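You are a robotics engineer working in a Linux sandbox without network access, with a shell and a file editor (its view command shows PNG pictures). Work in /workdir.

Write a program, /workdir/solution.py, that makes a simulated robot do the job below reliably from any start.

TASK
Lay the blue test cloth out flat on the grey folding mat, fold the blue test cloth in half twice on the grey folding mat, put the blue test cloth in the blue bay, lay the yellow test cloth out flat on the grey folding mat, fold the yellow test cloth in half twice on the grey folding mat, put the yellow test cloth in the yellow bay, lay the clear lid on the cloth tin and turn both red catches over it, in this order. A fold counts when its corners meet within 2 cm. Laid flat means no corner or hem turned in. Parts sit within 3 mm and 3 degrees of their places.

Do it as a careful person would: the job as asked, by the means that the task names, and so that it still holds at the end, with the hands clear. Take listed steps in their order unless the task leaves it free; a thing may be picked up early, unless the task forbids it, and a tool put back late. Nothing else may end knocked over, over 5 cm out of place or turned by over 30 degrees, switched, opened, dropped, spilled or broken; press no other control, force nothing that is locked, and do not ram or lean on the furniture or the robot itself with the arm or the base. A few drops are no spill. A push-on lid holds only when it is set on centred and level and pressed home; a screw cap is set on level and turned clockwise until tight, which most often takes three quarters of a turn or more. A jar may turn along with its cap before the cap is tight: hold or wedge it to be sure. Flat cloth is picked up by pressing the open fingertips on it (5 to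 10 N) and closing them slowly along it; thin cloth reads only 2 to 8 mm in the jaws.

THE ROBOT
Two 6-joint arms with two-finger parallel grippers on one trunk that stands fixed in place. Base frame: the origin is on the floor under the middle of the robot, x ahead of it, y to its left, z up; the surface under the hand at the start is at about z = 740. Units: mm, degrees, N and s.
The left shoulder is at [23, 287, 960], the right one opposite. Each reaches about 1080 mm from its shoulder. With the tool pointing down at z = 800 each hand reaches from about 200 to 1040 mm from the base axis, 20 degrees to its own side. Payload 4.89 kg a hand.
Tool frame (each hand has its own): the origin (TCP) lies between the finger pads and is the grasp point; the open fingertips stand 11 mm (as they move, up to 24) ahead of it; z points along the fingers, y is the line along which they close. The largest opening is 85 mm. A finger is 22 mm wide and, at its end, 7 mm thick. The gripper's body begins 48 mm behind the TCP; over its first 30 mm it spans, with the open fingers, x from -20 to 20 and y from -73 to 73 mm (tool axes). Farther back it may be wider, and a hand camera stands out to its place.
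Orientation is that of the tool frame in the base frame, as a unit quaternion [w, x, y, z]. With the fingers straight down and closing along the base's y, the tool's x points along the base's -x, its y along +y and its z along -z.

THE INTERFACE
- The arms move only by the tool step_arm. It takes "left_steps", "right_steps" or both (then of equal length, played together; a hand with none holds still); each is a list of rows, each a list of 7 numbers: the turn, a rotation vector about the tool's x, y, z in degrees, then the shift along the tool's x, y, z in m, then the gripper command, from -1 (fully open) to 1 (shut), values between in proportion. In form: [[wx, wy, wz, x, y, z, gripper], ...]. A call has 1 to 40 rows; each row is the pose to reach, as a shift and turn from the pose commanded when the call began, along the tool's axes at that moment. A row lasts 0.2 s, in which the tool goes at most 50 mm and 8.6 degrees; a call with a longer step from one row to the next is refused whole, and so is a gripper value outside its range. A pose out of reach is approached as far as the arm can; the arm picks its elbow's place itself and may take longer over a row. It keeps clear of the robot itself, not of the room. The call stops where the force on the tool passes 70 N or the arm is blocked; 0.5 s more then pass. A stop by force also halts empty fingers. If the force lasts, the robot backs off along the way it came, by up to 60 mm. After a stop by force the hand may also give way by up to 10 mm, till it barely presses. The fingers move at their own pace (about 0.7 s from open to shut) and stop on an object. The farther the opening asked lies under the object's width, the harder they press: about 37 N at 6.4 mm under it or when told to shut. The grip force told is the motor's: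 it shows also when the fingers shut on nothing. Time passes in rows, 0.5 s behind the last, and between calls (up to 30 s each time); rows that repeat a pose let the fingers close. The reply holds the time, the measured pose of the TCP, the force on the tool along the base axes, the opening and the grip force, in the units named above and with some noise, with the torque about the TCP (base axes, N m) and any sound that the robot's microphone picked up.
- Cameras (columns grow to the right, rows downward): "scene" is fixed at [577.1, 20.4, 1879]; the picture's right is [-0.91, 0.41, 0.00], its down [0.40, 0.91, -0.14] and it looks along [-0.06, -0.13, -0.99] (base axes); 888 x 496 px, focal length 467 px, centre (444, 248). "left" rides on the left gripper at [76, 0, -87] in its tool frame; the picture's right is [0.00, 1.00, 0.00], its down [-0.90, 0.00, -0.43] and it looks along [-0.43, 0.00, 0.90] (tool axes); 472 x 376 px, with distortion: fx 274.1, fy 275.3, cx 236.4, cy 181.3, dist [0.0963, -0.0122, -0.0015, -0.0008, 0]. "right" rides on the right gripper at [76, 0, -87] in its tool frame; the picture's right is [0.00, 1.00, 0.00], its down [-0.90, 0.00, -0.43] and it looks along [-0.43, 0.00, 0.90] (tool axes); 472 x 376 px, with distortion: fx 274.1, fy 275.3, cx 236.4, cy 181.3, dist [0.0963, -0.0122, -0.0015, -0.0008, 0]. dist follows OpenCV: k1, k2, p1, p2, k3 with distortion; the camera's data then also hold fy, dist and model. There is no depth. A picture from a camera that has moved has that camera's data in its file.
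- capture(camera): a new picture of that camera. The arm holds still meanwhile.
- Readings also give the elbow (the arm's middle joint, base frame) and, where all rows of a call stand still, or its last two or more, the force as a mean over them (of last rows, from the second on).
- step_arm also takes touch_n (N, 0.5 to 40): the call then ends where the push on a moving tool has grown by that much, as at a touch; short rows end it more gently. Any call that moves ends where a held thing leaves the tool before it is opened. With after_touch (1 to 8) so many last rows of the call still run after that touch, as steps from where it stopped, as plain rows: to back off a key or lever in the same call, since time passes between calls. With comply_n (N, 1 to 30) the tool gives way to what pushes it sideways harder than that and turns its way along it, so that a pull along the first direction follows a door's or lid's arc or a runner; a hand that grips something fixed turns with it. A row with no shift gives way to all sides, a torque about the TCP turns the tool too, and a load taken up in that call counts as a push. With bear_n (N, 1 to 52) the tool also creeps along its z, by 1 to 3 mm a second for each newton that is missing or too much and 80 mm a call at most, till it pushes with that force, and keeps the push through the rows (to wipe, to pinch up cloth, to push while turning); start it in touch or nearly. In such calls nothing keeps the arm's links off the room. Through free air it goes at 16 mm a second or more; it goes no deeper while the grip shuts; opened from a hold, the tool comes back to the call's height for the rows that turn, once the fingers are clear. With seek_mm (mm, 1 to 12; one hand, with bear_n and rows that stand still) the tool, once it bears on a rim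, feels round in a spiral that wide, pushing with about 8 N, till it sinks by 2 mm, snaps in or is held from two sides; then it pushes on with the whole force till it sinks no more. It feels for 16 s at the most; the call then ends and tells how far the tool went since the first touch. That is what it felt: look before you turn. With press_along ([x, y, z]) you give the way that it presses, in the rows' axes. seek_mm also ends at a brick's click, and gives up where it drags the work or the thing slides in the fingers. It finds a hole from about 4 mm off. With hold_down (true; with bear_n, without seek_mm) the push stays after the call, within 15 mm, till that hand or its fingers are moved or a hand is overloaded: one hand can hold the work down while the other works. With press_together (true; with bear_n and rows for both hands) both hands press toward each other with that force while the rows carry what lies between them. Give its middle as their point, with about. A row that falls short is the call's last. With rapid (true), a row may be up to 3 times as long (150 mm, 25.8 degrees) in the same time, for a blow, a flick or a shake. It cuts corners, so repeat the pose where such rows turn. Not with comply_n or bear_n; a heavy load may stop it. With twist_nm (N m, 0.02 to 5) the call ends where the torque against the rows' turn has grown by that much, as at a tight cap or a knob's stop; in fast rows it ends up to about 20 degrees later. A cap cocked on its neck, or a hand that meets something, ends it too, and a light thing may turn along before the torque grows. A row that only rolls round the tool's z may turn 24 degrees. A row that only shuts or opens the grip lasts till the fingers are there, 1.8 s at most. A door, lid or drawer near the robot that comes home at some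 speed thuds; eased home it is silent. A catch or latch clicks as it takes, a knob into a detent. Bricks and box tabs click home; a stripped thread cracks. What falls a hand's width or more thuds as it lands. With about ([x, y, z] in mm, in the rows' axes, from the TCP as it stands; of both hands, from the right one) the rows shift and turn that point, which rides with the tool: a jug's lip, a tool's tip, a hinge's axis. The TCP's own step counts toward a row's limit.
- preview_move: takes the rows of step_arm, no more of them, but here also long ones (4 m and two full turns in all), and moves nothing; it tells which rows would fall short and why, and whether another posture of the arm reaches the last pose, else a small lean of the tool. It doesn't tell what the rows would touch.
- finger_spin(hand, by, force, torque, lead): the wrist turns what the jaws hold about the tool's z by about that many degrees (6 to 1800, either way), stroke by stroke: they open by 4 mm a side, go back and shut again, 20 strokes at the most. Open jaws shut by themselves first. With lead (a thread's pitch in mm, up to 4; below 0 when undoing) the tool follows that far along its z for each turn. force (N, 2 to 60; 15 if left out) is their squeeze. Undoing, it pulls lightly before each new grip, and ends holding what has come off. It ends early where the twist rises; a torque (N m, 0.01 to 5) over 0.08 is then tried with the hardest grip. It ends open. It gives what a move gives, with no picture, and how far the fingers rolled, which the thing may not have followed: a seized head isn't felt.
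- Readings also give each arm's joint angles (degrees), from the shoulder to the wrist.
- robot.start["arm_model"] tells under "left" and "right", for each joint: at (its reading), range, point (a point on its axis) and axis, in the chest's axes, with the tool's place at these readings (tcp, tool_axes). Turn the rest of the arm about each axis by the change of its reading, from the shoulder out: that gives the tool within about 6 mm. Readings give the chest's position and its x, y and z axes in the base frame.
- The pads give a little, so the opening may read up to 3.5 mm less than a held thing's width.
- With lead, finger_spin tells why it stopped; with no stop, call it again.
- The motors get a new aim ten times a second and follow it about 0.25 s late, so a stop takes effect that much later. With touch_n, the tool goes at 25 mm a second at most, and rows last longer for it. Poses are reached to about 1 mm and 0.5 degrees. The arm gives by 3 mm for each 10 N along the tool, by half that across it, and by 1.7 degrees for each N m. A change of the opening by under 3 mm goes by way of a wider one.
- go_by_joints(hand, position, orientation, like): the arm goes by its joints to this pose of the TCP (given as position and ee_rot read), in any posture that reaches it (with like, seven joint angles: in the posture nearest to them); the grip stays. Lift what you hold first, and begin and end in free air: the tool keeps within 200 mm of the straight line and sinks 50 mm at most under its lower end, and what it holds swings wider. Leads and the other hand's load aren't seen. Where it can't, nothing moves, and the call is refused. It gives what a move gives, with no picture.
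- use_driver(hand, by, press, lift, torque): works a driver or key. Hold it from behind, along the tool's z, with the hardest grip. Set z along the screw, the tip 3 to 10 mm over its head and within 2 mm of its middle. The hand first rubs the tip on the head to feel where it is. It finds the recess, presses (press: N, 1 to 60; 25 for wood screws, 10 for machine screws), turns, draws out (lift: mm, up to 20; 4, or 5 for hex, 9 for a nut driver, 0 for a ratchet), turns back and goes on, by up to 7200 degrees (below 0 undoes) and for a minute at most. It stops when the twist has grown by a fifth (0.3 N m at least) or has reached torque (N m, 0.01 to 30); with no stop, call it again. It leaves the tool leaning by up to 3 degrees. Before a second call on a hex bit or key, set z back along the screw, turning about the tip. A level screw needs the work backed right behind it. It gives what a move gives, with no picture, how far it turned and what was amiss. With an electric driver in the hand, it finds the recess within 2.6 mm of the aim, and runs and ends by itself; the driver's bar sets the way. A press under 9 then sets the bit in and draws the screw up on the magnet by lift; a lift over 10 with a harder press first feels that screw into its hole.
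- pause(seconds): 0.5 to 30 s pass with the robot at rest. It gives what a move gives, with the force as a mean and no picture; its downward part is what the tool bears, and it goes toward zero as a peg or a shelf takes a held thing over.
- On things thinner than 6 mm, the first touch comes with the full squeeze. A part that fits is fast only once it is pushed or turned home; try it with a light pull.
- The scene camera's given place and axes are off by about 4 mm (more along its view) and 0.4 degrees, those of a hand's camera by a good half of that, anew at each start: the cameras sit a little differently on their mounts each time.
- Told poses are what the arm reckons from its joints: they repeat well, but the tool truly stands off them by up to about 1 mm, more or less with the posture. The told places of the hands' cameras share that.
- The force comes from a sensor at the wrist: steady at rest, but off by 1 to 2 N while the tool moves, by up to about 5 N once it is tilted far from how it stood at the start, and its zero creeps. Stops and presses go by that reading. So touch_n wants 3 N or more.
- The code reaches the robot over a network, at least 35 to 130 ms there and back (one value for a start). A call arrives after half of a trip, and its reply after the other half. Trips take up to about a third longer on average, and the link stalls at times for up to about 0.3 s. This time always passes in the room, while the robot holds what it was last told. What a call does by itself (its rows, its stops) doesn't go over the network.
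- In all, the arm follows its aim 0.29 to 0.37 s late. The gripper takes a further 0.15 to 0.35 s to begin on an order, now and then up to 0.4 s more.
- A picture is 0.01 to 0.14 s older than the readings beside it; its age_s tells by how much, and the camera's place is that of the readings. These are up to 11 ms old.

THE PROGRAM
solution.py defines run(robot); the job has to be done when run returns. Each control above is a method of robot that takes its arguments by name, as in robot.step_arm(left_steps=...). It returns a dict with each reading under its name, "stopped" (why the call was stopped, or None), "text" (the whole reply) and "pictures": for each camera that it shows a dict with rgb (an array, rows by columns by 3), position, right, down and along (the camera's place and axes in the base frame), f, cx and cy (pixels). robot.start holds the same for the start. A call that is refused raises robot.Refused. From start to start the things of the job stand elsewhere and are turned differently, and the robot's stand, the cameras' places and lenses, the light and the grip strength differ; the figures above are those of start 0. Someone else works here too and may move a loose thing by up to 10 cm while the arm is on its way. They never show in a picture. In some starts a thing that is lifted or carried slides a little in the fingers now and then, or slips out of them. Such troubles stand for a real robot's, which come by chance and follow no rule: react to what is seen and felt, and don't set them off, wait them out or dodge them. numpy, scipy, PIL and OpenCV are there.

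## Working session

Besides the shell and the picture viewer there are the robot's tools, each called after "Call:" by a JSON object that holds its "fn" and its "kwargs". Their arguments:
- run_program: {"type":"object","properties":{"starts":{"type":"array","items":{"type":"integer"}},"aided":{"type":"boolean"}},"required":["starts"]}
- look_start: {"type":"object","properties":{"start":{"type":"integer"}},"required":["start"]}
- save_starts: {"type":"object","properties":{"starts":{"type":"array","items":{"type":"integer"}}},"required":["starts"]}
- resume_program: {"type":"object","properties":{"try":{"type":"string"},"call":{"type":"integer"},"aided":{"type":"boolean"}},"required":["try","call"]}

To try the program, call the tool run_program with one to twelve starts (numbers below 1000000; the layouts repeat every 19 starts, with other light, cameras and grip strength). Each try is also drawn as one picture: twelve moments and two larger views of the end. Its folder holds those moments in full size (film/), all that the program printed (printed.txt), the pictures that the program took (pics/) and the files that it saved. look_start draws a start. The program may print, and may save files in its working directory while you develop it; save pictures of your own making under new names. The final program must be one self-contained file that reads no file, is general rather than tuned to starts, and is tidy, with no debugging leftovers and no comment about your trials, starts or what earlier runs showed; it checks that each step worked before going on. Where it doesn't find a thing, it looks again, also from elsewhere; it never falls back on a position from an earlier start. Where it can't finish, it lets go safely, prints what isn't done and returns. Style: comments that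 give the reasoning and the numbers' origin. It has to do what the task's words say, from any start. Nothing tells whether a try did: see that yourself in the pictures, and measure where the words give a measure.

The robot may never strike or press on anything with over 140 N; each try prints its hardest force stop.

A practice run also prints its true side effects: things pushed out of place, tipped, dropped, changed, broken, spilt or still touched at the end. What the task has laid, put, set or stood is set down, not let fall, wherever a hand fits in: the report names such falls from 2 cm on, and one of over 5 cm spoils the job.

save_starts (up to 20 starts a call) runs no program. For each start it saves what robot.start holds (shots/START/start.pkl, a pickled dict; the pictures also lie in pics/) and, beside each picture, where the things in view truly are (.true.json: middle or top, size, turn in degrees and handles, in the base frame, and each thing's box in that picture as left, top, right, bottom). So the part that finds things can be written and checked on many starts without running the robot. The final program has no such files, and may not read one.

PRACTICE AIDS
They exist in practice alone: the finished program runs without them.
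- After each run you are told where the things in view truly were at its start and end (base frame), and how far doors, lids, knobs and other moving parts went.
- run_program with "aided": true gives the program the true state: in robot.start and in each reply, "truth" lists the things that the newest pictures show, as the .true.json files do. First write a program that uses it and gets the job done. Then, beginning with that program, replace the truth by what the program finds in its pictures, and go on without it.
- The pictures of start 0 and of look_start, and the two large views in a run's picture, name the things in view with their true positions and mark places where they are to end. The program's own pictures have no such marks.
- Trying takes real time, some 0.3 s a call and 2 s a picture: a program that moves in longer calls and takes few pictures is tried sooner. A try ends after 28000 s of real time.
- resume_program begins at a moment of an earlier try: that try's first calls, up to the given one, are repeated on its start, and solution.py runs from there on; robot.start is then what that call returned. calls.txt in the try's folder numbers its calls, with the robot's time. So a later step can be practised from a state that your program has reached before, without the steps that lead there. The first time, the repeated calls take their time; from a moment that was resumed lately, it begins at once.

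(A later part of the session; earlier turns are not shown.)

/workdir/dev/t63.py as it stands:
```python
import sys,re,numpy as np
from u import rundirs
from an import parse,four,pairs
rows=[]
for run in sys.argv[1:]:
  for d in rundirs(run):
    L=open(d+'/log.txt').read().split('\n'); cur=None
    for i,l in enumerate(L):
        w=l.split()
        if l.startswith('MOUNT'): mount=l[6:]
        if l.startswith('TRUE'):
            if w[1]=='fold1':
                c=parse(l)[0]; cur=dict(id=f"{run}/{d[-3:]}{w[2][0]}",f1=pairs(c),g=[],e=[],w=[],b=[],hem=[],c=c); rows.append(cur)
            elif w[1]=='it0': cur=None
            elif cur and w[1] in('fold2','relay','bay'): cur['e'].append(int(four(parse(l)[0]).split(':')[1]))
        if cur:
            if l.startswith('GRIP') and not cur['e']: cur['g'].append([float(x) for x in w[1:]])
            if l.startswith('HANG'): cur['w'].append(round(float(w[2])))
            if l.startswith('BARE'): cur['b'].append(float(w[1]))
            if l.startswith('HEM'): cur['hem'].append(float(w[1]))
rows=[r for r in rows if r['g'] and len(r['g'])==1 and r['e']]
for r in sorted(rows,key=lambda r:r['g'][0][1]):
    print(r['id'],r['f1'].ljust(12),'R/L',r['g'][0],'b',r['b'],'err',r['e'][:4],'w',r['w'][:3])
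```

```bash
cd /workdir/dev; cat p4_cloth.py
```

```text
CLOTH = 274.0        # a flat cloth's side
GIVE = 1 / 3         # mm by which the arm gives for a newton along the tool
TIP = 7.0            # half the width of a finger at its very end, where it is chamfered
PACKET = 140.0       # a twice folded cloth's side
SCOOP = 17.0         # how much of the packet the fingers take when they carry it
HANG = PACKET - SCOOP
DEPTHS = np.arange(-20, 40, 0.5)   # the places across a hem at which a picture is read

# The way down for a cloth that hangs 128 mm: distance to go, height, lean and mm a row. It touches down
# at a shallow angle, so that the layer in front is drawn under and taut instead of sliding ahead.
GLIDE = ((250, 140, 0, 20), (225, 124, 2, 20), (165, 108, 6, 25), (110, 82, 12, 25), (38, 32, 22, 25), (0, 15, 25, 18))


class Grip:
    """Fingers that bear on the cloth `wide` apart round `start` and meet at `end`.

    `step` is how much higher the finger at `end` stands, on top of the layers.
    """

    def __init__(self, start, end, wide, yaw, step=0.0):
        self.start, self.end, self.wide, self.yaw, self.step = start, end, wide, wrap(yaw, 180), step
        self.floor, self.press, self.lean, self.zero = MAT_Z, 1.5, vec(0, 0), 0.0

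    def facing(self, yaw):
        """The gripper closes alike after a half turn; take the turn that is nearer to this yaw."""
        self.yaw = yaw + wrap(self.yaw - yaw, 180)
        return self

    def leaning(self, lean):
        self.lean = lean
        return self

    def feet(self):
        return self.start + np.outer((-1, 1), way(self.yaw + 90)) * (self.wide / 2 + 7)

    def axes(self, gap=0):
        return down(self.yaw, self.lean + unit(self.end - self.start) * np.degrees(self.step / (max(gap, 16) + 7)))

    def pose(self, gap, lift, step=None):
        """The way point at which the lowest fingertip edge is `lift` over the floor."""
        axes = self.axes(gap)
        z = self.floor + lift + (gap / 2 + 5) * abs(axes[2, 1]) + TIP * abs(axes[2, 0])
        return tips(at(self.end + (self.start - self.end) * gap / self.wide, z), axes, gap, step)


def pinch(spot, ridge, wide=45.0):
    """Both fingers on the cloth raise a ridge between them. Only the layer that they touch comes up."""
    return Grip(spot, spot, wide, heading(ridge))


def plough(rim, inward, bite=38.0, step=1.5):
    """One finger holds the cloth down while the other sweeps its rim up from the mat, with all its layers.

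    The cloth buckles in waves of 35 mm, so the bite is that much and a little more.
    """
    return Grip(rim + inward * (bite - 12) / 2, rim + inward * bite, bite + 12, heading(inward) + 90, step)


def flank(corner, side):
    """A plough on the edge ahead of (side 1) or behind (side -1) a jutting point, clear of its tip."""
    along = way(heading(corner.inward) - side * corner.angle / 2)
    # A sharp tip is 45 mm wide, enough for the bite, only farther back.
    back = np.clip(45 / np.tan(np.radians(np.clip(corner.angle, 20, 80))), 30, 55)
    return plough(corner.tip + back * along, side * left_of(along))


def nip(corner, side=0):
    """A pinch on the top layer behind a jutting point; it lets layers part that a plough would hold together."""
    grip = pinch(corner.tip + 50 * corner.inward, left_of(corner.inward), 50.0)
    grip.press = -2.0
    return grip


class Pair:
    """Two grips shared out between the hands, and the spin that brings the hands side by side."""

    def __init__(self, grips):
        # The left hand takes the grip farther left, or else the nearer one.
        self.grips = dict(zip(HANDS, sorted(grips, key=lambda grip: 0.15 * grip.end[0] - grip.end[1])))
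        self.span = self.grips["left"].end - self.grips["right"].end
        self.spin = wrap(90 - heading(self.span))
        choices = [{h: self.grips[h].yaw + extra for h, extra in zip(HANDS, (a, b))} for a in (-180, 0, 180) for b in (-180, 0, 180)]
        self.yaws = min(choices, key=self.awkwardness)

    def room(self, yaws):
        """The least distance between the hands, each seen from above as discs: wrist, knuckles and camera."""
        offsets, radii = vec((0, 0), (0, 35), (0, -35), (-76, 0)), vec(45, 27, 27, 30)
        least = np.inf
        for moment in ("start", "end"):
            left, right = (getattr(self.grips[h], moment) + offsets @ turn(UP, -yaws[h])[:2, :2] for h in HANDS)
            least = min(least, (np.linalg.norm(left[:, None] - right, axis=-1) - radii[:, None] - radii).min())
        return least

    def awkwardness(self, yaws):
        # Over the mat, the wrists' range is 151 degrees either way from a yaw of 21 toward the other side.
        over = max(abs(SIDE[h] * (yaws[h] + extra) + 21) - 151 for h in HANDS for extra in (0, self.spin))
        return sum(abs(yaws[h] + self.spin / 2) for h in HANDS) + 8 * max(0, 50 - self.room(yaws)) + 50 * max(0, over)

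    def fits(self):
        """One behind the other, the hands need 215 mm, since the left wrist stands out between them."""
        return self.room(self.yaws) > 30 and (abs(self.span[1]) > 0.45 * norm(self.span) or norm(self.span) > 215)


class Folder:
    """Spreads, folds and stows one cloth.

    A sharp bend stays in the cloth as a crease, and a creased corner stands up. So grips keep off the corners.
    """

    def __init__(self, arms, bench, colour):
        self.arms, self.bench, self.colour = arms, bench, colour
        self.mat = Box(bench.mat, 0, MAT_SIZE)
        # Both hands reach best at y = 0; the mat has 70 mm to spare on that side.
        self.middle = bench.mat + vec(0, np.clip(-80 - bench.mat[1], 0, 70))
        self.held = [self.middle]
        # Along x, from the tin's middle to the cloth's bay. The last fold is made to face that way too.
        self.sense = -1 if colour == "blue" else 1
        self.onward = vec(self.sense, 0)
        self.random = np.random.default_rng(0)

    def look(self, spot):
        arms = self.arms
        if spot[0] < self.mat.centre[0] + 120:
            pose = eye(at(spot, MAT_Z), 460)
        else:
            pose = eye(at(vec(spot[0], min(spot[1], -20)), MAT_Z), 380, lean=15)
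        plan = Plan(arms.view("right", pose, left=self.bench.parked("left")), spot, vec(270, 330), z=MAT_Z + 3, grey=self.bench.grey)
        # The bays are framed in the cloths' colours.
        return find_cloth(plan, self.colour, self.bench.tin.outside(plan.xy) > 8)

    def find(self, first):
        """The cloth's whole outline. Look where it should be, then on the mat and round it."""
        spots = [first, self.middle] + [self.mat.centre + offset for offset in ((330, 120), (330, -160), (0, 250), (0, -150))]
        for spot in spots:
            for _ in range(3):
                outline = self.look(spot)
                if not outline:
                    break
                if outline.whole:
                    return outline
                spot = outline.centre
            if outline:
                return outline
        raise Trouble(f"the {self.colour} cloth is not in sight")

    def is_free(self, grip):
        """Clear of the tin and the back wall, and no finger has to climb the mat's edge."""
        climbs = self.mat.outside(grip.feet()).max() > -8 and self.mat.outside(grip.end) < 8
        return not climbs and self.bench.tin.outside(grip.feet()).min() > 45 and grip.start[0] < self.mat.centre[0] + 420

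    def bear(self, grips, force, above=80):
        """Set the open fingertips on the cloth and find the depth at which they press with this force."""
        arms = self.arms
        for grip in grips.values():
            grip.floor = MAT_Z if self.mat.outside(grip.start) < 0 else TABLE_Z
        if not arms.move({h: [g.pose(g.wide, above), g.pose(g.wide, min(above, 25)), ()] for h, g in grips.items()}):
            return False
        for hand, grip in grips.items():
            grip.zero = arms.force(hand)[2]
        for attempt in range(4):
            if not arms.move({h: [g.pose(g.wide, -g.press, 9), (), ()] for h, g in grips.items()}, pressed=attempt > 0):
                return False
            if all([self.feel(h, g, force) for h, g in grips.items()]):
                break
        return True

    def feel(self, hand, grip, force):
        """Correct a grip's depth by the force that it bears; False if it does not touch yet."""
        felt = self.arms.force(hand)[2] - grip.zero
        grip.press += 2.0 if felt < 1 else (force - felt) * GIVE
        dbg('FELT', hand, felt)
        return felt >= 1

    def shut(self, grips, ease):
        """Shut the fingers along the cloth and lift it a little; True if every hand holds some.

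        Shut fingers are so stiff that they chatter on the mat, so they rise by `ease` as the cloth comes between them.
        """
        arms = self.arms
        shares = [*np.linspace(1, 0, 8), 0, 0]
        for _ in range(3):
            # The fingers follow their order a row later than the arm does.
            rows = {h: [g.pose(g.wide * now, ease * max(0, 1 - now / 0.3) - g.press)[:2] + (g.wide * then,)
                        for now, then in zip(shares, shares[1:])] for h, g in grips.items()}
            if arms.play(rows, pressed=True) or max(map(arms.gap, grips)) < 5:
                break
            left = max(arms.gap(h) / g.wide for h, g in grips.items())
            shares = [left] + [share for share in shares if share < left - 0.07 or share == 0]
        arms.move({h: [g.pose(0, 20 + max(0, -g.press), 12)] for h, g in grips.items()}, pressed=True)
        dbg('GRIP', *[arms.gap(h) for h in grips])
        return self.holds(grips)

    def reopen(self, grips):
        """Undo pinches: opening along the cloth, the fingers spread their ridge again."""
        self.arms.move({h: [g.pose(0, 3.5 - g.press, 9)] for h, g in grips.items()})
        shares = [*np.linspace(0, 1, 7), 1, 1]
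        self.arms.play({h: [g.pose(g.wide * now, 3.5 * max(0, 1 - now / 0.3) + 0.5 - g.press)[:2] + (g.wide * then,)
                            for now, then in zip(shares, shares[1:])] for h, g in grips.items()}, pressed=True)
        self.arms.move({h: [g.pose(g.wide, 70, 20)] for h, g in grips.items()}, pressed=True)

    def holds(self, hands):
        """Empty fingers read under 1 mm."""
        return min(map(self.arms.gap, hands)) > 1.0

    def take(self, grips, force=6.0, above=80):
        return self.bear(grips, force, above) and self.shut(grips, force * GIVE + 1.5)

    def take_again(self, grips):
        """A hand that came up empty pinches again, 4 mm nearer to the other one, which keeps its hold."""
        for hand in HANDS:
            if self.holds([OTHER[hand]]) and not self.holds([hand]):
                old = grips[hand]
                spot = old.end + 4 * unit(grips[OTHER[hand]].end - old.end)
                grips[hand] = pinch(spot, way(old.yaw), 32).facing(old.yaw).leaning(old.lean)
                dbg('AGAIN', hand)
                self.take({hand: grips[hand]}, above=20)
        return self.holds(HANDS)

    def release(self, hands, onward=vec(0, 0), gap=28):
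        """Open, and leave the way that the gripped hem is to fall."""
        places = {h: self.arms.pos(h) + at(30 * onward, 0) for h in hands}
        self.arms.move({h: [(None, None, gap), (), (place + 20 * UP, None, None, 20), (place + 70 * UP,)] for h, place in places.items()})

    def draw_out(self, hand, grip):
        """Hang the cloth from one grip and draw it out along the mat; a true corner then trails."""
        end = self.middle + vec(0, -165 if hand == "right" else -100)
        if self.take({hand: grip}):
            # The cloth's diagonal is 390 mm long.
            self.arms.move({hand: [(at(grip.end + 60 * unit(self.middle - grip.end), 1000),), (at(end + vec(30, 370), 1130), down()), (), (),
                                   tips(at(end, 765), down(0, vec(0, 20)), 0, 35)]})
            self.held = [end]
        self.release([hand], vec(0, -1))

    def fetch(self, outline, grasp):
        """Draw the cloth out by a jutting point, best one that looks like a corner."""
        options = []
        for corner, side, hand in itertools.product(outline.corners, (1, -1), HANDS):
            grip = grasp(corner, side)
            # Pointing down, a hand reaches 925 mm from its arm's base axis.
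            reach = norm(grip.start - vec(60, 420 * SIDE[hand]))
            cost = max(0, corner.angle - 85) + 0.1 * reach + 10 * max(0, reach - 890) + 200 * (not self.is_free(grip))
            cost += 0.6 * max(0, 60 - corner.edges[side < 0]) + 40 * (hand == "left")
            options.append((cost + 25 * self.random.random(), hand, grip))
        _, hand, grip = min(options, key=lambda option: option[0])
        if hand == "left":
            self.arms.go("right", *self.bench.parked("right"))
        self.draw_out(hand, grip)

    def unfold(self, outline):
        """Open a poor fold by its top layer, near the corner where the layers lie loose."""
        loose = outline.points[np.argmax(outline.points @ vec(-self.sense, 1))]
        grip = nip(Corner(0, loose, unit(outline.centre - loose), 90, None))
        if self.mat.outside(grip.feet()).max() < -8:
            self.draw_out("right", grip)

    def along_hem(self, outline, first, last):
        """Grips on the hem that runs counterclockwise between two corners, 27 mm from its ends if the hands have room."""
        along = unit(last - first)
        inset = along * (27 if abs(along[1]) > 0.45 else np.clip((norm(last - first) - 222) / 2, 14, 27))
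        return [plough(spot - left_of(along) * outline.depth(spot), left_of(along)) for spot in (first + inset, last - inset)]

    def choose(self, outline, grasp):
        """Two grips to hang the cloth from, best the ends of a hem.

        What hung lowest last time was free to fall open, so true corners and hems are likeliest there.
        """
        def trailing(place):
            if len(self.held) == 1:
                return norm(place - self.held[0])
            return abs(cross(unit(self.held[1] - self.held[0]), place - self.held[0]))

        farthest = max(trailing(point) for point in outline.points[::5])
        options = []
        if outline.area > 0.84 * CLOTH ** 2:
            quad = outline.quad()
            for side, (length, stray, _) in enumerate(zip(*outline.flaws())):
                ends = quad[side], quad[(side + 1) % 4]
                score = 1.5 * trailing(np.mean(ends, 0)) / farthest - max(0, abs(length - CLOTH) - 5) / 14 - stray / 8
                options.append((score + 5, self.along_hem(outline, *ends)))

        def genuine(corner):
            """Folds make blunt points; square and sharp ones with long edges are mostly true corners."""
            share = trailing(corner.tip) / farthest
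            square = np.exp(-(max(0, corner.angle - 90) / 28) ** 2) * (0.5 + 0.5 * min(1, min(corner.edges) / 70))
            return np.log(square * (1.0 if share > 0.9 else 0.7 if share > 0.4 else 0.4) + 0.03)

        for first in outline.corners:
            for last in outline.corners:
< truncated lines 290-419 >
...outline.centre) < 0 else flank)
                before = 0.0
            outline = self.find(self.middle)
        raise Trouble(f"the {self.colour} cloth does not lie flat")

    def misfit(self, outline, size, length, stray):
        """Under 1 if the outline is a rectangle of this size along x and y, with sides that true and that straight.

        A layer that is out by 20 mm lengthens a side by about half of that, or else bends it or blunts a corner.
        """
        lengths, strays, cuts = outline.flaws()
        dbg('QUAD', outline.area / CLOTH ** 2 * 100, lengths, strays, cuts)
        return max(np.abs(lengths - np.tile(size[::-1], 2)).max() / length, strays.max() / stray, cuts.max() / 17)

    def fold_once(self, flat):
        """Lift the cloth by its middle line, so that the halves hang evenly, and lay it down toward the tin."""
        arms = self.arms
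        quad = flat.quad()
        near, far = quad[:2].mean(0), quad[2:].mean(0)
        along = unit(far - near)
        grips = {"left": pinch(near + 12 * along, along).facing(0), "right": pinch(far - 12 * along, along).facing(0)}
        if not (self.take(grips) or self.take_again(grips)):
            self.release(HANDS)
            return False
        near, far = grips["left"].end, grips["right"].end
        half = norm(far - near) / 2
        top = MAT_Z + CLOTH / 2 + 15
        goal = self.middle + vec(-12, -70)

        def pose(hand, place, z, yaw=0, tilt=0, step=None):
            return tips(at(place - SIDE[hand] * half * way(yaw), z), down(yaw, vec(0, tilt)), 0, step)

        arms.move({h: [pose(h, (near + far) / 2, MAT_Z + 85, heading(along), 0, 25), pose(h, (near + far) / 2, top, heading(along), 0, 25),
                       pose(h, goal + vec(0, 225), top, 0, 0, 30), pose(h, goal + vec(0, 165), MAT_Z + 122, 0, 4, 25),
                       pose(h, goal + vec(0, 110), MAT_Z + 85, 0, 12, 25), pose(h, goal + vec(0, 40), MAT_Z + 32, 0, 22, 25),
                       pose(h, goal, MAT_Z + 14, 0, 25, 18)] for h in HANDS})
        self.release(HANDS, vec(0, -1), 24)
        self.held = [goal + vec(-half, 0), goal + vec(half, 0)]
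        return True

    def across_hem(self, picture, rim, inward, aside, half):
        """The cloth's colour at DEPTHS inside `rim`, along two bands this far to its sides and twice `half` wide."""
        plan = Plan(picture, rim, vec(70, 70), z=MAT_Z + 1.2, mm=0.5, grey=self.bench.grey)
        sideways = np.add.outer((-aside, aside), np.arange(-half, half + 0.1, 0.5))
        places = rim + sideways[..., None, None] * left_of(inward) + np.outer(DEPTHS, inward)
        return plan.sample(plan.cloth_colour(self.colour), places).mean(1)

    def see_hem(self, picture, rim, inward, aside):
        """How far inside `rim` the strip's lower hem lies, at the deeper of two places this far to its sides."""
        bands = self.across_hem(picture, rim, inward, aside, 6)
        return max(DEPTHS[np.argmax(cloth > (cloth[:10].mean() + cloth[-20:].mean()) / 2)] for cloth in bands)

    def see_margin(self, picture, rim, inward, wide, hem):
        """How much cloth shows between the hem and the nearer fingertip. No error of the camera's mount enters this."""
        slopes = ndimage.gaussian_filter1d(self.across_hem(picture, rim, inward, wide / 2 + 4, 2), 1, order=1)
        slopes *= np.abs(DEPTHS - hem - 2) < 11
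        dbg('MARGIN', hem, DEPTHS[slopes.argmin(1)] - DEPTHS[slopes.argmax(1)])
        return (DEPTHS[slopes.argmin(1)] - DEPTHS[slopes.argmax(1)]).min()

    def land_on_hem(self, rim, inward, crease):
        """Set the left hand's fingers on the lower layer of the strip's open side; their grip, or None.

        A pinch takes only the layer that it touches and those on it. So, while the right hand holds the crease,
        the fingertips' inner edges draw the top layer back by 12 mm. If the lower hem comes along, they land afresh
        at other places. They then rock onto their outer edges and slide back to 4 mm inside the lower hem:
        at 2 mm they slip off it, and at 6 mm they rest on the top layer.
        """
        arms = self.arms

        def edge_at(depth, lean, deeper=0.0):
            grip.start = grip.end = rim + (depth + TIP * np.cos(np.radians(lean))) * inward
            grip.press += deeper
            return grip.leaning(lean * inward).pose(grip.wide, -grip.press, 4)

        if not self.bear({"right": crease}, 6.0, 25):
            return None
        for wide in (45, 38, 54, 45):
            grip = pinch(rim, inward, wide).facing(-90)
            edge_at(5, 15)
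            arms.go("left", arms.pos("left") + 8 * UP)
            hem = self.see_hem(arms.view("left", grip.pose(wide, 14)), rim, inward, wide / 2 + 2)
            grip.press, depth = -1.0, hem + 7.5
            edge_at(depth - 12, -6)
            if not self.bear({"left": grip}, 3.5, 14):
                return None
            arms.move({"left": [edge_at(depth - 12, -6), edge_at(depth, -6), (), ()]}, pressed=True)
            picture = arms.look("left")
            dbg('BARE', self.see_hem(picture, rim, inward, wide / 2 - 10) - hem)
            if self.see_hem(picture, rim, inward, wide / 2 - 10) < hem + 2.2:
                break
        final = depth - np.clip(self.see_margin(picture, rim, inward, wide, hem) - 4, -1.5, 6.5)
        # The outer edges stand one layer lower, and at last they press harder, for the pinch.
        arms.move({"left": [edge_at(depth, -6), edge_at(depth, 0), edge_at(depth, 25, 0.7), edge_at(final, 25), edge_at(final, 25, 1.3), (), ()]},
                  pressed=True)
        self.feel("left", grip, 6.0)
        return grip

    def fold_again(self, strip):
        """Lift the strip by its middle line and lay it down along x; False if it was left lying."""
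        arms = self.arms
        quad = strip.quad()
        vertex, rim = quad[1:3].mean(0), (quad[0] + quad[3]) / 2
        inward = left_of(unit(quad[0] - quad[3]))
        # At the crease both layers are one.
        grips = {"right": pinch(vertex - 8 * inward, inward).facing(90).leaning(-3 * inward)}
        arms.move({"right": [(at(vertex + 60 * inward, 900), grips["right"].axes(), 45)], "left": [tips(at(rim, 850), down(-90), 45)]})
        grips["left"] = self.land_on_hem(rim, inward, grips["right"])
        if not grips["left"]:
            self.release(HANDS)
            return False
        # A bunch reads over 5.5 mm.
        if not ((self.shut(grips, 2) or self.take_again(grips)) and max(map(arms.gap, HANDS)) < 5.5):
            self.reopen(grips)
            return False
        middle, half = (grips["left"].end + grips["right"].end) / 2, norm(grips["left"].end - grips["right"].end) / 2
        onward = self.onward
        goal = self.middle + 75 * onward + vec(0, -20)

        def pose(hand, place, z, yaw=90, tilt=0, step=None):
            lean = -way(yaw) * (grips[hand].lean @ inward) - onward * tilt
            return tips(at(place + SIDE[hand] * half * way(yaw), MAT_Z + z), down(-SIDE[hand] * 90 + yaw - 90, lean), 0, step)

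        yaw = heading(-inward)
        arms.move({h: [pose(h, middle, 70, yaw, 0, 20), pose(h, middle, 148, yaw, 0, 20), pose(h, goal - 235 * onward, 148, 90, 0, 30), (), ()]
                   + [pose(h, goal - to_go * onward, z, 90, tilt, step) for to_go, z, tilt, step in GLIDE] for h in HANDS})
        self.release(HANDS, 0.5 * onward, 24)
        return True

    def fold_twice(self, flat):
        """False if the strip after the first fold is not true, or the second one could not be begun."""
        if self.fold_once(flat):
            for _ in range(3):
                strip = self.find(self.middle)
                tell(self.colour, 'fold1')
                if self.misfit(strip, vec(CLOTH + 2, CLOTH / 2), 10, 6.5) > 1:
                    break
                if self.fold_again(strip):
                    return True
        return False

    def scoop(self, packet):
        """Hang the packet from the middle of its last fold; False if it was left lying.

        Only one leaning finger touches the mat. It turns the fold up against the other, with the inner layers.
        """
        arms = self.arms
        quad = packet.quad()
        first, last = quad[2:] if self.sense > 0 else quad[:2]
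        inward = left_of(unit(last - first))
        rim = (first + last) / 2
        rim = rim - packet.depth(rim) * inward
        grip = Grip(rim + (SCOOP - 12) * inward, rim + SCOOP * inward, 50, heading(inward) + 90).facing(90).leaning(18 * inward)
        grip.press = -2.0
        if (arms.move({"right": [grip.pose(grip.wide, 100), grip.pose(grip.wide, 20), grip.pose(grip.wide, 2, 9), ()]})
                and self.shut({"right": grip}, 2)
                and arms.move({"right": [tips(at(grip.end + 0.4 * HANG * inward, MAT_Z + 0.8 * HANG), down(grip.yaw), 0, 20),
                                         tips(at(grip.end + 0.8 * HANG * inward, MAT_Z + HANG + 35), down(grip.yaw), 0, 25), (), ()]})):
            return True
        self.release(["right"])
        return False

    def thickness(self):
        """With all its layers held, the hanging packet is a stiff blade up to 30 mm thick; else it is a limp bag."""
        arms = self.arms
        picture, place = arms.look("right"), arms.pos("right")
        tell(self.colour, 'carry')
        plan = Plan(picture, place, vec(110, 110), z=place[2] - tip_length(0), grey=self.bench.grey)
        found = blobs(tidy((plan.cloth_colour(self.colour) > 0.45) & plan.seen, 5, 3), 200)
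        dbg('HANG', 0, np.ptp(plan.xy[np.any(found, 0)] @ arms.rot("right")[:2, 1]) if found else -1, 0, arms.gap("right"))
        return np.ptp(plan.xy[np.any(found, 0)] @ arms.rot("right")[:2, 1]) if found else np.inf

    def lay_again(self):
        goal = self.middle + 70 * self.onward + vec(0, -20)

        def pose(to_go, z, tilt, step):
            return tips(at(goal - to_go * self.onward, MAT_Z + z), down(90, -self.onward * tilt), 0, step)

        glide = [pose(to_go, z + (HANG - 128) * (z - 15) / 115, tilt, step) for to_go, z, tilt, step in GLIDE]
        self.arms.move({"right": [pose(235, HANG + 25, 0, 30), (), ()] + glide})
        self.release(["right"], 0.5 * self.onward, 24)

    def bay(self, sense):
        tin = self.bench.tin
        return Box(tin.centre + 90 * sense * way(tin.yaw), tin.yaw, (174, 174))

    def lay_in_bay(self):
        """Draw the hanging packet into its bay over the wall between the bays, which makes it trail."""
        arms = self.arms
        if not arms.go("right", at(arms.pos("right"), 960), down(90, vec(0, -TIN_LEAN))):
            return self.lay_again()
        self.bench.see_tin(90, 0)
        dbg('TIN', self.bench.tin.centre, self.bench.tin.yaw)
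        bay = self.bay(self.sense)

        def pose(ahead, z, lean=0, step=25):
            # The lean shifts the packet's middle toward the wall.
            place = bay.centre + ahead * self.sense * way(bay.yaw) + vec(0, 8)
            return tips(at(place, z), down(90 + bay.yaw, vec(self.sense * lean, -TIN_LEAN)), 0, step)

        end = HANG - PACKET / 2 + 1
        arms.move({"right": [pose(-115, WALL_Z + HANG + 25, 0, 30), (), (), pose(-105, WALL_Z + HANG - 8, 0, 20), pose(-40, WALL_Z + 0.55 * HANG),
                             pose(end - 22, 785, 4, 18), pose(end, 764, 6, 12), ()]})
        place = arms.pos("right")
        arms.move({"right": [(None, None, 24), (), (place + vec(4 * self.sense, 0, 35), None, None, 12), (place + vec(0, 30, 130),)]})

    def is_stowed(self):
        """The cloth covers the bay's middle, shows no edge there and hangs over no wall."""
        self.bench.see_tin()
        bay = self.bay(self.sense)
        picture = self.arms.view("right", eye(at(bay.centre, 744), 230, -90, TIN_LEAN))
        tell(self.colour, 'bay')
        dbg('BAY', bay.centre, bay.yaw)
        floor, top = (Plan(picture, bay.centre, vec(130, 130), z=z, grey=self.bench.grey) for z in (747, WALL_Z))
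        middle = bay.outside(floor.xy) < -40
        cover = (floor.cloth_colour(self.colour)[middle] > 0.45).mean()
        edge = ndimage.gaussian_gradient_magnitude(floor.light, 1.5)[middle].max()
        spill = bay.outside(top.xy[tidy((top.cloth_colour(self.colour) > 0.45) & top.seen, 3, 5)]).max(initial=0)
        dbg('STOWED', cover * 100, edge * 100, spill)
        return cover > 0.97 and edge < 0.1 and spill < 12

    def fish(self):
        """Draw the cloth out onto the mat if it lies in the tin."""
        for _ in range(3):
            picture = self.bench.see_tin()[2]
            plan = Plan(picture, self.bench.tin.centre, vec(200, 120), z=750, grey=self.bench.grey)
            depth = ndimage.distance_transform_edt((ndimage.gaussian_filter(plan.cloth_colour(self.colour), 1.5) > 0.45) & plan.seen)
            # The open fingers need 50 mm to each wall. A bay's frame is only 14 mm wide.
            depth *= (self.bay(self.sense).outside(plan.xy) < -50) + 0.7 * (self.bay(-self.sense).outside(plan.xy) < -50)
            if depth.max() < 14:
                return
            grip = pinch(plan.xy.reshape(-1, 2)[depth.argmax()], vec(0, 1)).facing(-90).leaning(vec(0, -TIN_LEAN))
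            grip.press = -5.0
            self.draw_out("right", grip)

    def stow(self):
        """Put the packet in its bay; False if it has to be folded anew.

        The second fold leaves slack in the outer layers. It falls out while the packet hangs from the middle
        of that fold, so the packet is first laid on the mat once more, and is judged then.
        """
        thickness = np.inf
        # A slight misfit may mend with the first layings; one that lasts only grows.
        for mendable in (2.5, 1.3, 1.1, 1, 1):
            packet = self.find(self.middle)
            tell(self.colour, 'relay' if mendable < 2 else 'fold2')
            misfit = self.misfit(packet, vec(PACKET, PACKET), 12, 5.5)
            if misfit > mendable:
                break
            if not self.scoop(packet):
                thickness = np.inf
                continue
            before, thickness = thickness, self.thickness()
            if misfit < 1 and (before + thickness) / 2 < 31.5:
                self.lay_in_bay()
                if self.is_stowed():
                    return True
                self.fish()
                break
            self.lay_again()
        return False

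    def deal_with(self, heap):
        """Lay the cloth flat, fold it and stow it; begin again with a fold that is not true."""
        outline = self.find(heap)
        for _ in range(8):
            if self.fold_twice(self.flatten(outline)) and self.stow():
                return
            dbg('REDO')
            enough(self.arms)
            outline = self.find(self.middle)
            if outline.area < 0.6 * CLOTH ** 2 and len(self.held) == 2:
                self.unfold(outline)
                outline = self.find(self.middle)
        raise Trouble(f"the {self.colour} cloth does not fold well")
```

```bash
cd /workdir/dev; python t63.py 068 2>&1 | tail -60; python t63.py 066 2>&1 | tail -30; for s in 156 159 166 167 163; do echo == $s; grep -E "MARGIN|BARE|GRIP|FELT left" ../runs/069_start$s/printed.txt | tail -22 | cut -c1-100; done
```

```text
068/159y 2:2/4:4      R/L [1.6, 1.2] b [4.0, 0.0] err [21, 80] w [41]
068/166b 4:6/6:6      R/L [1.6, 1.6] b [1.5] err [134] w []
068/165b 1:2/5:7      R/L [1.6, 1.9] b [0.0] err [20, 26, 96] w [68]
068/160b 12:12/2:11   R/L [1.6, 2.0] b [0.0] err [16, 14, 14] w [25, 23]
068/168b 2:2/10:10    R/L [1.7, 2.0] b [3.0, 1.0] err [108] w []
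068/166b 8:9/7:7      R/L [1.6, 2.1] b [4.5, 0.5] err [18, 66] w [45]
068/158b 2:2/5:11     R/L [1.4, 2.2] b [6.5, -0.5] err [26, 46, 126] w [44, 48]
068/164b 45:45/5:15   R/L [1.5, 2.4] b [0.5] err [35, 19, 20] w [34, 42]
068/164b 3:4/8:16     R/L [1.5, 2.4] b [1.5] err [18] w []
068/165b 1:1/10:24    R/L [1.6, 2.4] b [0.0] err [27, 45] w [48]
068/158b 3:3/4:4      R/L [1.4, 2.5] b [0.0] err [11, 61] w [39]
068/159b 5:6/3:3      R/L [1.6, 2.8] b [3.5, 3.5, -0.5] err [9, 10, 9] w [26, 23]
068/159y 1:1/5:6      R/L [1.6, 2.8] b [1.0] err [20, 84] w [47]
068/155b 3:3/4:4      R/L [1.5, 3.0] b [0.5] err [8] w []
068/157b 2:4/5:5      R/L [1.9, 3.1] b [6.5, 3.5, 0.5] err [18, 14, 14] w [20, 21]
068/157y 4:13/2:2     R/L [1.6, 3.1] b [0.5] err [13, 13, 14, 13] w [29, 33, 32]
068/161b 3:3/4:7      R/L [1.7, 3.1] b [6.0, 0.0] err [10, 11, 12] w [23, 23]
068/163b 11:13/2:3    R/L [2.0, 3.2] b [1.0] err [12, 13, 16] w [23, 24]
068/156b 6:8/19:19    R/L [1.5, 3.3] b [2.0, 0.5] err [10, 6, 7] w [21, 21]
068/161b 5:11/2:2     R/L [1.7, 3.6] b [0.5] err [8] w []
068/155b 2:7/4:4      R/L [1.5, 3.7] b [-1.5] err [11, 9, 10, 11] w [29, 29, 31]
068/163y 6:10/3:3     R/L [2.0, 4.1] b [1.0] err [6, 12, 10] w [24, 24]
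066/165y 2:2/3:3      R/L [1.6, 1.6] b [0.0] err [140] w []
066/159b 7:26/8:8     R/L [1.6, 2.0] b [-0.5] err [38, 27, 30, 43] w [37, 37, 21]
066/166b 7:7/5:6      R/L [1.6, 2.1] b [0.5] err [33, 22, 29, 31] w [35, 24, 29]
066/158b 5:5/9:9      R/L [1.4, 2.2] b [0.0] err [11, 33, 48, 50] w [34, 23, 17]
066/167y 6:6/2:6      R/L [1.6, 2.3] b [0.0] err [10, 33, 59, 55] w [69, 56, 42]
066/156b 3:3/7:8      R/L [2.4, 2.4] b [1.0] err [34, 16, 14, 17] w [38, 33, 27]
066/159b 6:6/23:23    R/L [2.0, 2.4] b [0.0] err [17, 46, 56, 87] w [38, 39, 39]
066/163b 5:6/3:3      R/L [1.5, 2.4] b [5.0, 0.5] err [9, 9, 12, 11] w [40, 20, 20]
066/158b 1:14/7:7     R/L [1.4, 2.5] b [6.5, 0.0] err [17, 56, 68, 81] w [34, 32, 37]
066/160y 6:6/1:1      R/L [1.6, 2.8] b [0.5] err [13, 15, 13, 14] w [37, 32, 32]
066/161b 4:5/0:2      R/L [1.7, 2.8] b [-1.0] err [11, 25, 29, 25] w [34, 33, 32]
066/161b 9:18/2:2     R/L [1.7, 2.8] b [0.0] err [12, 8, 8] w [13, 14]
066/166b 5:9/2:2      R/L [1.6, 2.8] b [4.5, 4.0, 0.5] err [15, 16, 28, 27] w [34, 62, 33]
066/167b 6:11/1:1     R/L [1.6, 2.8] b [0.0] err [13, 8, 13] w [23, 24]
066/165b 1:1/4:4      R/L [1.6, 2.9] b [-0.5] err [28, 16, 12, 17] w [40, 38, 13]
066/157b 7:8/15:23    R/L [1.6, 3.1] b [0.0] err [25, 54, 78, 122] w [44, 53, 34]
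066/161y 1:2/12:17    R/L [1.7, 3.1] b [1.0] err [11, 25, 36, 33] w [39, 42, 44]
066/163y 6:6/4:9      R/L [2.0, 3.2] b [-0.5] err [21, 40, 46, 67] w [77, 71, 71]
066/167y 4:4/2:7      R/L [1.6, 3.2] b [7.0, -0.5] err [10, 26, 22, 29] w [41, 39, 39]
066/156y 13:20/6:9    R/L [1.5, 3.3] b [1.5] err [21, 22, 26, 26] w [31, 33, 35]
066/164b 3:3/1:2      R/L [1.5, 4.0] b [5.0, 6.0, 0.5] err [10, 45, 48, 67] w [36, 48, 46]
066/162y 1:1/4:4      R/L [1.6, 4.8] b [0.5] err [10, 33, 10] w [22, 24]
== 156
== 159
== 166
== 167
== 163
```

```bash
cd /workdir/dev; sed -n 286,424p p4_cloth.py
```

```text
            return np.log(square * (1.0 if share > 0.9 else 0.7 if share > 0.4 else 0.4) + 0.03)

        for first in outline.corners:
            for last in outline.corners:
                count = (last.index - first.index) % len(outline.points)
                chord = norm(last.tip - first.tip)
                if not 0 < count <= len(outline.points) / 2:
                    continue
                arc = outline.arc(first.index, first.index + count)
                score = genuine(first) + genuine(last) - 1.4 * (chord > CLOTH + 20) - 0.7 * (2 * count > CLOTH + 38)
                if -36 < chord - CLOTH < 18 and np.abs(cross(arc - arc[0], unit(arc[-1] - arc[0]))).max() < 14 and min(first.angle, last.angle) > 65:
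                    options.append((score + 1 - (grasp is nip), self.along_hem(outline, first.tip, last.tip)))
                short = min(0, chord - 240) / 50 if outline.area > 0.65 * CLOTH ** 2 else min(0, chord - 220) / 100
                for one, two in itertools.product((1, -1), repeat=2):
                    # The edges that face each other are the likeliest to be one hem.
                    crooked = (max(0, 50 - first.edges[one < 0]) + max(0, 50 - last.edges[two < 0])) / 60
                    options.append((score + short - crooked + 0.2 * (one - two - 2), [grasp(first, one), grasp(last, two)]))

        # A little chance keeps a stubborn shape from meeting the same grips again.
        for _, grips in sorted(options, key=lambda option: 0.2 * self.random.normal() - option[0]):
            pair = Pair(grips)
            if pair.fits() and all(map(self.is_free, grips)):
                dbg('CHOICE', 'nips' if grips[0].press < 0 else 'hem' if abs(wrap(grips[0].yaw - grips[1].yaw, 180)) < 0.01 else 'points', 'room', pair.room(pair.yaws))
                return pair
        return None

    def spread(self, outline, pair, flip):
        """Hang the cloth taut between the hands and draw it down onto the mat, the same face up."""
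        arms, yaws, spin = self.arms, pair.yaws, pair.spin
        middle, half = pair.grips["right"].end + pair.span / 2, norm(pair.span) / 2 - 4
        ahead = vec(np.sign(cross(pair.span, outline.centre - middle)) * (-1 if flip else 1), 0)
        dbg('PAIR', middle, pair.span, 'spin', spin, 'ahead', ahead[0], *yaws.values())
        # It hangs over the edge of the mat that its lower hem is to lie at, as far as the arms allow.
        start = vec(np.clip(self.middle[0] - 190 * ahead[0], 250, 745), self.middle[1])
        if not self.take({h: g.facing(yaws[h]) for h, g in pair.grips.items()}):
            return self.release(HANDS)
        lift = {h: [(at(middle + share * (start - middle) + SIDE[h] * half * way(90 - spin * (1 - share)), z), down(yaws[h] + spin * share))
                    for share, z in ((0, 850), (0.15, 950), (0.4, 1020), (0.7, 1045), (1, 1045))] for h in HANDS}
        if not arms.move(lift) and norm((arms.pos("left") + arms.pos("right")) / 2 - at(start, 1045)) > 30:
            arms.move({h: [(at(arms.pos(h), 800),)] for h in HANDS})
            return self.release(HANDS)

        def pull():
            return (arms.force("right")[1] - arms.force("left")[1]) / 2

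        for _ in range(3):
            if pull() > 0.75 or not self.holds(HANDS) or arms.move(
                    {h: [(at(start + vec(0, SIDE[h] * 180), 1045), None, None, 3.5)] for h in HANDS}, touch_n=3):
                break
        half = (arms.pos("left")[1] - arms.pos("right")[1]) / 2 - np.clip(1 + 1.2 * pull(), 0, 6)
        dbg('WIDTH', 2 * half, pull(), *map(arms.gap, HANDS))
        end = self.middle + ahead * (CLOTH / 2 - 22)

        def pose(hand, place, z, step=None):
            return tips(at(place + vec(0, SIDE[hand] * half), z), down(yaws[hand] + spin), 0, step)

        # A call ends where one hand loses the cloth; the other still lays it down.
        for _ in range(3):
            if arms.move({h: [pose(h, start, min(1000, arms.pos(h)[2])), pose(h, end - 40 * ahead, 800, 35), pose(h, end, 775, 20),
                              pose(h, end, MAT_Z + 12, 10)] for h in HANDS}) or max(map(arms.gap, HANDS)) < 1:
                break
            start = (arms.pos("left") + arms.pos("right"))[:2] / 2
        self.held = [end + vec(0, SIDE[h] * half) for h in HANDS]
        self.release(HANDS, ahead)

    def smooth(self, outline):
        """Slide the cloth by the hem that trailed, so that the hem that was held rolls out from under it."""
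        quad = outline.quad()
        first, last = max(zip(quad, np.roll(quad, -1, 0)), key=lambda ends: norm(np.mean(ends, 0) - np.mean(self.held, 0)))
        along = unit(last - first)
        inward = left_of(along)
        spots = first + 50 * along, last - 50 * along
        grips = Pair([pinch(spot + inward * (16 - outline.depth(spot)), inward, 50).facing(0) for spot in spots]).grips
        room = -self.mat.outside(np.array(spots)).max() if abs(inward[0]) > 0.7 else 0
        if room > 30 and self.bear(grips, 5.0):
            poses = {h: g.pose(g.wide, -g.press)[0] for h, g in grips.items()}
            shift = at(-inward * min(room - 15, 42), 0)
            self.arms.move({h: [(p,), (p + shift + vec(0, 1.5 * SIDE[h], 0), None, None, 8), (), (p + shift + 40 * UP, None, None, 20)]
                            for h, p in poses.items()}, pressed=True)

    def wipe(self, outline):
        """Stroke outward along the hem with the worst corner, so that a tip that lies on top is turned out."""
        quad = outline.quad()
        ends = quad[[0, 1]] if outline.flaws()[2].argmax() < 2 else quad[[3, 2]]
        along = unit(ends[0] - ends[1])
        inward = left_of(along) * np.sign(left_of(along) @ (quad.mean(0) - ends[0]))
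        grips = {h: pinch(end - 64 * SIDE[h] * along + 13 * inward, inward, 40).facing(0) for h, end in zip(HANDS, ends)}
        for grip in grips.values():
            grip.press = -1.0
        if self.bear(grips, 2.5):
            poses = {h: g.pose(g.wide, -g.press)[0] for h, g in grips.items()}
            shifts = {h: at(58 * SIDE[h] * along - 9 * inward, 0) for h in HANDS}
            self.arms.move({h: [(p,), (p + shifts[h], None, None, 8), (), (p + shifts[h] + 40 * UP, None, None, 20)] for h, p in poses.items()}, pressed=True)

    def is_spread(self, outline):
        """A hem turned in takes 17 mm or more off a side."""
        lengths, strays, cuts = outline.flaws()
        dbg('FLAWS', outline.area / CLOTH ** 2 * 100, lengths, strays, cuts)
        return outline.area > 0.96 * CLOTH ** 2 and np.abs(lengths - CLOTH).max() < 14 and self.mat.outside(outline.points).max() < -5

    def is_flat(self, outline, cut):
        """A corner turned in takes 12 mm or more off its tip."""
        lengths, strays, cuts = outline.flaws()
        return self.is_spread(outline) and outline.area > 0.975 * CLOTH ** 2 and np.abs(lengths - CLOTH).max() < 11 and strays.max() < 7.5 and cuts.max() < cut

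    def flatten(self, outline):
        before, stuck, irons = 0.0, 0, 0
        for _ in range(40):
            tell(self.colour, f'it{_}')
            if not self.is_flat(outline, 9) and outline.area > 0.88 * CLOTH ** 2 and len(self.held) == 2:
                self.smooth(outline)
                outline = self.find(self.middle)
                tell(self.colour, 'smooth')
            flip = False
            if self.is_spread(outline):
                irons += 1
                if not self.is_flat(outline, 10):
                    self.wipe(outline)
                    outline = self.find(self.middle)
                    tell(self.colour, 'iron')
                if self.is_flat(outline, 10 if irons < 3 else 16):
                    return outline
                flip = outline.flaws()[2].max() > 10
            enough(self.arms)
            share = outline.area / CLOTH ** 2
            stuck, before = (stuck + 1) % 3 if share < min(before + 0.04, 0.86) else 0, share
            grasp = nip if stuck else flank
            pair = self.choose(outline, grasp) if self.mat.outside(outline.centre) < 0 and stuck < 2 else None
            if pair:
                dbg('FLIP' if flip else 'SAME')
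                self.spread(outline, pair, flip)
            else:
                dbg('FETCH', stuck)
                self.fetch(outline, grasp if self.mat.outside(outline.centre) < 0 else flank)
                before = 0.0
            outline = self.find(self.middle)
        raise Trouble(f"the {self.colour} cloth does not lie flat")

    def misfit(self, outline, size, length, stray):
```

```bash
cd /workdir/dev; cat p1_base.py; cat z_log.py
```

```text
import itertools

import cv2
import numpy as np
from scipy import ndimage, optimize
from scipy.spatial.transform import Rotation

HANDS = ("left", "right")
SIDE = {"left": 1.0, "right": -1.0}          # sign of y on the hand's own side
OTHER = {"left": "right", "right": "left"}
TABLE_Z = 740.0
MAT_Z = 742.0
UP = np.array([0.0, 0.0, 1.0])


class Trouble(Exception):
    """A step did not work."""


def vec(*values):
    return np.array(values, float)


def at(xy, z):
    return vec(xy[0], xy[1], z)


def norm(v):
    return float(np.linalg.norm(v))


def unit(v):
    return np.asarray(v, float) / max(norm(v), 1e-9)


def heading(v):
    return float(np.degrees(np.arctan2(v[1], v[0])))


def way(degrees):
    return vec(np.cos(np.radians(degrees)), np.sin(np.radians(degrees)))


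def left_of(v):
    return vec(-v[1], v[0])


def wrap(degrees, period=360.0):
    return (degrees + period / 2) % period - period / 2


def turn(axis, degrees):
    return Rotation.from_rotvec(unit(axis) * degrees, degrees=True).as_matrix()


def down(yaw=0.0, lean=None):
    """Tool axes with the fingers down, closing across the heading `yaw`.

    `lean` is a level vector: the fingertips swing that way by its length in degrees.
    """
    axes = turn(UP, yaw) @ np.diag([-1.0, 1.0, -1.0])
    if lean is not None and norm(lean) > 0:
        axes = turn(vec(lean[1], -lean[0], 0), norm(lean)) @ axes
    return axes


def attitude(hand, place, axes):
    """The yaw and lean that give these axes. The yaw is taken on the turn that the wrist can make there.

    The last joint swings 175 degrees either way from the arm's own heading; the arm's plane passes
    through its base axis at (60, 420) and 133 mm beside the tool (arm_model).
    """
    lean = unit(axes[:2, 2]) * np.degrees(np.arccos(np.clip(-axes[2, 2], -1, 1)))
    x = down(0, lean).T @ axes[:, 0]
    reach = place[:2] - vec(60, 420 * SIDE[hand])
    middle = heading(reach) + SIDE[hand] * np.degrees(np.arcsin(133 / max(norm(reach), 200)))
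    return middle + wrap(heading((x[0], -x[1])) - middle), lean


def tip_length(gap):
    """How far the fingertips stand ahead of the TCP: 24 mm shut and 11 mm open, on a 57 mm link."""
    return 24.8 - 57.15 * (1 - np.sqrt(1 - (gap / 114.3 - 0.1) ** 2))


def tips(place, axes, gap, step=None):
    """The way point that puts the fingertips, not the TCP, at this place."""
    return place - axes[:, 2] * tip_length(gap), axes, gap, step


def eye(place, height, yaw=0.0, lean=-10.0):
    """The way point from which a hand's camera, `height` above a place, has it in the part that no finger hides.

    The camera rides at (76, 0, -87) on the tool, and that part's middle lies 16 degrees off the tool's axis.
    """
    axes = down(yaw, way(yaw) * lean)
    ray = down(yaw, way(yaw) * (lean + 16))[:, 2]
    return place + ray * height / ray[2] - axes @ vec(76, 0, -87), axes, 85


class Picture:
    """A camera's picture with its geometry."""

    def __init__(self, data, mount=np.zeros(6)):
        """`mount` corrects the told place (mm) and axes (degrees), both along the camera's own axes."""
        self.data = data
        self.rgb = np.ascontiguousarray(data["rgb"])
        told = np.array([data["right"], data["down"], data["along"]], float)
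        self.position = np.array(data["position"], float) + mount[:3] @ told
        self.axes = Rotation.from_rotvec(mount[3:], degrees=True).as_matrix() @ told
        self.matrix = np.array([[data["f"], 0, data["cx"]], [0, data.get("fy", data["f"]), data["cy"]], [0, 0, 1]])
        self.dist = np.array(data.get("dist", [0] * 5), float)

    def project(self, points):
        local = (np.asarray(points, float) - self.position) @ self.axes.T
        depth = np.maximum(local[..., 2], 1e-3)
        x, y = np.clip(local[..., 0] / depth, -2, 2), np.clip(local[..., 1] / depth, -2, 2)
        k1, k2, p1, p2, k3 = self.dist
        r2 = x * x + y * y
        gain = 1 + r2 * (k1 + r2 * (k2 + r2 * k3))
        u = x * gain + 2 * p1 * x * y + p2 * (r2 + 2 * x * x)
        v = y * gain + 2 * p2 * x * y + p1 * (r2 + 2 * y * y)
        return np.stack([u, v], -1) * np.diag(self.matrix)[:2] + self.matrix[:2, 2]

    def on_plane(self, pixels, z):
        """The level places of the points at height z that these pixels show."""
        pixels = np.asarray(pixels, float)
        flat = cv2.undistortPoints(pixels.reshape(-1, 1, 2), self.matrix, self.dist).reshape(-1, 2)
        rays = np.c_[flat, np.ones(len(flat))] @ self.axes
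        places = self.position[:2] + rays[:, :2] * ((z - self.position[2]) / rays[:, 2:])
        return places.reshape(pixels.shape)


class Arms:
    """Absolute moves of one or both hands, on top of step_arm's relative rows."""

    def __init__(self, robot):
        self.robot = robot
        self.state = dict(robot.start)
        self.order = {h: 0.0 if self.gap(h) < 10 else min(85.0, round(self.gap(h))) for h in HANDS}
        self.aim = {h: None for h in HANDS}
        self.mount = {camera: np.zeros(6) for camera in (*HANDS, "scene")}

    def note(self, reply):
        self.state.update(reply)
        return reply

    def pos(self, hand):
        return np.array(self.state[hand + "_position"], float)

    def rot(self, hand):
        w, x, y, z = self.state[hand + "_ee_rot"]
        return Rotation.from_quat([x, y, z, w]).as_matrix()

    def gap(self, hand):
        return self.state[hand + "_finger_gap"]

    def force(self, hand):
        return np.array(self.state[hand + "_ft_force"], float)

    def look(self, camera):
        return Picture(self.note(self.robot.capture(camera=camera))["pictures"][camera], self.mount[camera])

    def origin(self, hand, pressed):
        """The pose that rows count from. A hand that presses stands off its aim, so the aim is used then."""
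        return self.aim[hand] if pressed and self.aim[hand] else (self.pos(hand), self.rot(hand))

    def play(self, poses, pressed=False, **options):
        """Run absolute poses (place, axes, gap), one a row; False if the call ended early."""
        for first in range(0, len(next(iter(poses.values()))), 40):
            rows = {}
            for hand, chunk in poses.items():
                place, axes = self.origin(hand, pressed)
                rows[hand + "_steps"] = [
                    [*Rotation.from_matrix(axes.T @ r).as_rotvec(degrees=True), *(axes.T @ (p - place) / 1000), 1 - g / 42.5]
                    for p, r, g in chunk[first:first + 40]]
            reply = self.note(self.robot.step_arm(**rows, **options))
            ends = {hand: chunk[first:first + 40][-1] for hand, chunk in poses.items()}
            done = not reply["stopped"] and all(norm(self.pos(h) - end[0]) < 10 for h, end in ends.items())
            for hand, end in ends.items():
                self.order[hand], self.aim[hand] = end[2], end[:2] if done else None
            if not done:
                return False
        return True

    def move(self, paths, step=45.0, pressed=False, **options):
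        """Take the hands together through way points (place, axes, gap, mm a row); None keeps a value."""
        now = {h: (*self.origin(h, pressed), self.order[h]) for h in paths}
        poses = {h: [] for h in paths}
        for index in range(max(len(path) for path in paths.values())):
            legs, count = {}, 1
            for hand, path in paths.items():
                point = (tuple(path[index]) if index < len(path) else ()) + (None,) * 4
                goal = tuple(old if new is None else new for old, new in zip(now[hand], point))
                ends = [np.r_[place, np.hstack(attitude(hand, place, axes))] for place, axes, _ in (now[hand], goal)]
                leg = ends[1] - ends[0]
                # A row may hold 50 mm and 8.6 degrees.
                count = max(count, int(np.ceil(norm(leg[:3]) / (point[3] or step))), int(np.ceil((abs(leg[3]) + norm(leg[4:])) / 8.3)))
                legs[hand] = goal, ends
            for hand, (goal, ends) in legs.items():
                poses[hand] += [(row[:3], down(row[3], row[4:]), goal[2]) for row in np.linspace(*ends, count + 1)[1:]]
                now[hand] = goal
        return self.play(poses, pressed, **options)

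    def go(self, hand, place=None, axes=None, gap=None, **options):
        return self.move({hand: [(place, axes, gap)]}, **options)

    def view(self, hand, pose, **others):
        """Go to a pose and look. A picture may be 0.14 s older than its pose, so the hand first comes to rest."""
        self.move({hand: [pose, (), ()], **{other: [point] for other, point in others.items()}})
        return self.look(hand)


# ---- development wrapper ----
import json as _json, time as _time, sys as _sys, traceback as _tb
TRUTH = {}
_LOG = None
def dbg(*a):
    _LOG.write(' '.join(str(np.round(x, 1).tolist()) if isinstance(x, (np.ndarray, float, np.floating)) else str(x) for x in a) + '\n'); _LOG.flush()
class _Spy:
    def __init__(s, robot):
        s._r = robot; s.start = robot.start; s.Refused = robot.Refused; s.n = 0; s.t0 = _time.time(); s.pics = []
        s._truth(robot.start)
    def _truth(s, rep):
        t = rep.get('truth') or []
        t = t['things'] if isinstance(t, dict) else t
        for o in t: TRUTH[o['name']] = o
        return t
    def __getattr__(s, name):
        f = getattr(s._r, name)
        def call(**kw):
            rep = f(**kw); s.n += 1
            t = s._truth(rep)
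            opt = {k: v for k, v in kw.items() if not k.endswith('_steps')}
            hs = [h for h in ('left', 'right') if h + '_steps' in kw]
            n = len(kw[hs[0] + '_steps']) if hs else ''
            line = f"[{s.n} {_time.time()-s.t0:.0f}s t={rep.get('time_s')}] {name} {n} {opt or ''}"
            for h in hs: line += f" {h[0]}:{rep[h+'_position']} F{rep[h+'_ft_force']} T{rep[h+'_ft_torque'][:2]} g{rep[h+'_finger_gap']}/{rep[h+'_gripper_force']}"
            if rep.get('stopped'): line += ' STOP ' + rep['stopped'][:70]
            for l in rep.get('text', '').split('\n'):
                if l and not l.startswith(('left_', 'right_', 'time_s', 'chest', 'stops so', 'stopped in', 'left joints', 'right joints', 'truth')) and name != 'capture': line += ' | ' + l[:200]
            dbg(line)
            if name == 'capture':
                import pickle
                p = dict(rep['pictures'][kw['camera']]); p['png'] = cv2.imencode('.png', p.pop('rgb'))[1]
                with open('caps.pkl', 'ab') as fh:
                    pickle.dump(dict(n=s.n, camera=kw['camera'], pic=p, truth={o['name']: o for o in t}, state={k: v for k, v in rep.items() if k not in ('pictures', 'truth', 'text')}), fh)
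            return rep
        return call
_run = run
def run(robot):
    global _LOG
    _LOG = open('log.txt', 'w')
    try:
        _run(_Spy(robot))
    except Exception:
        dbg(_tb.format_exc()); print('EXC', _tb.format_exc()[-200:])
```

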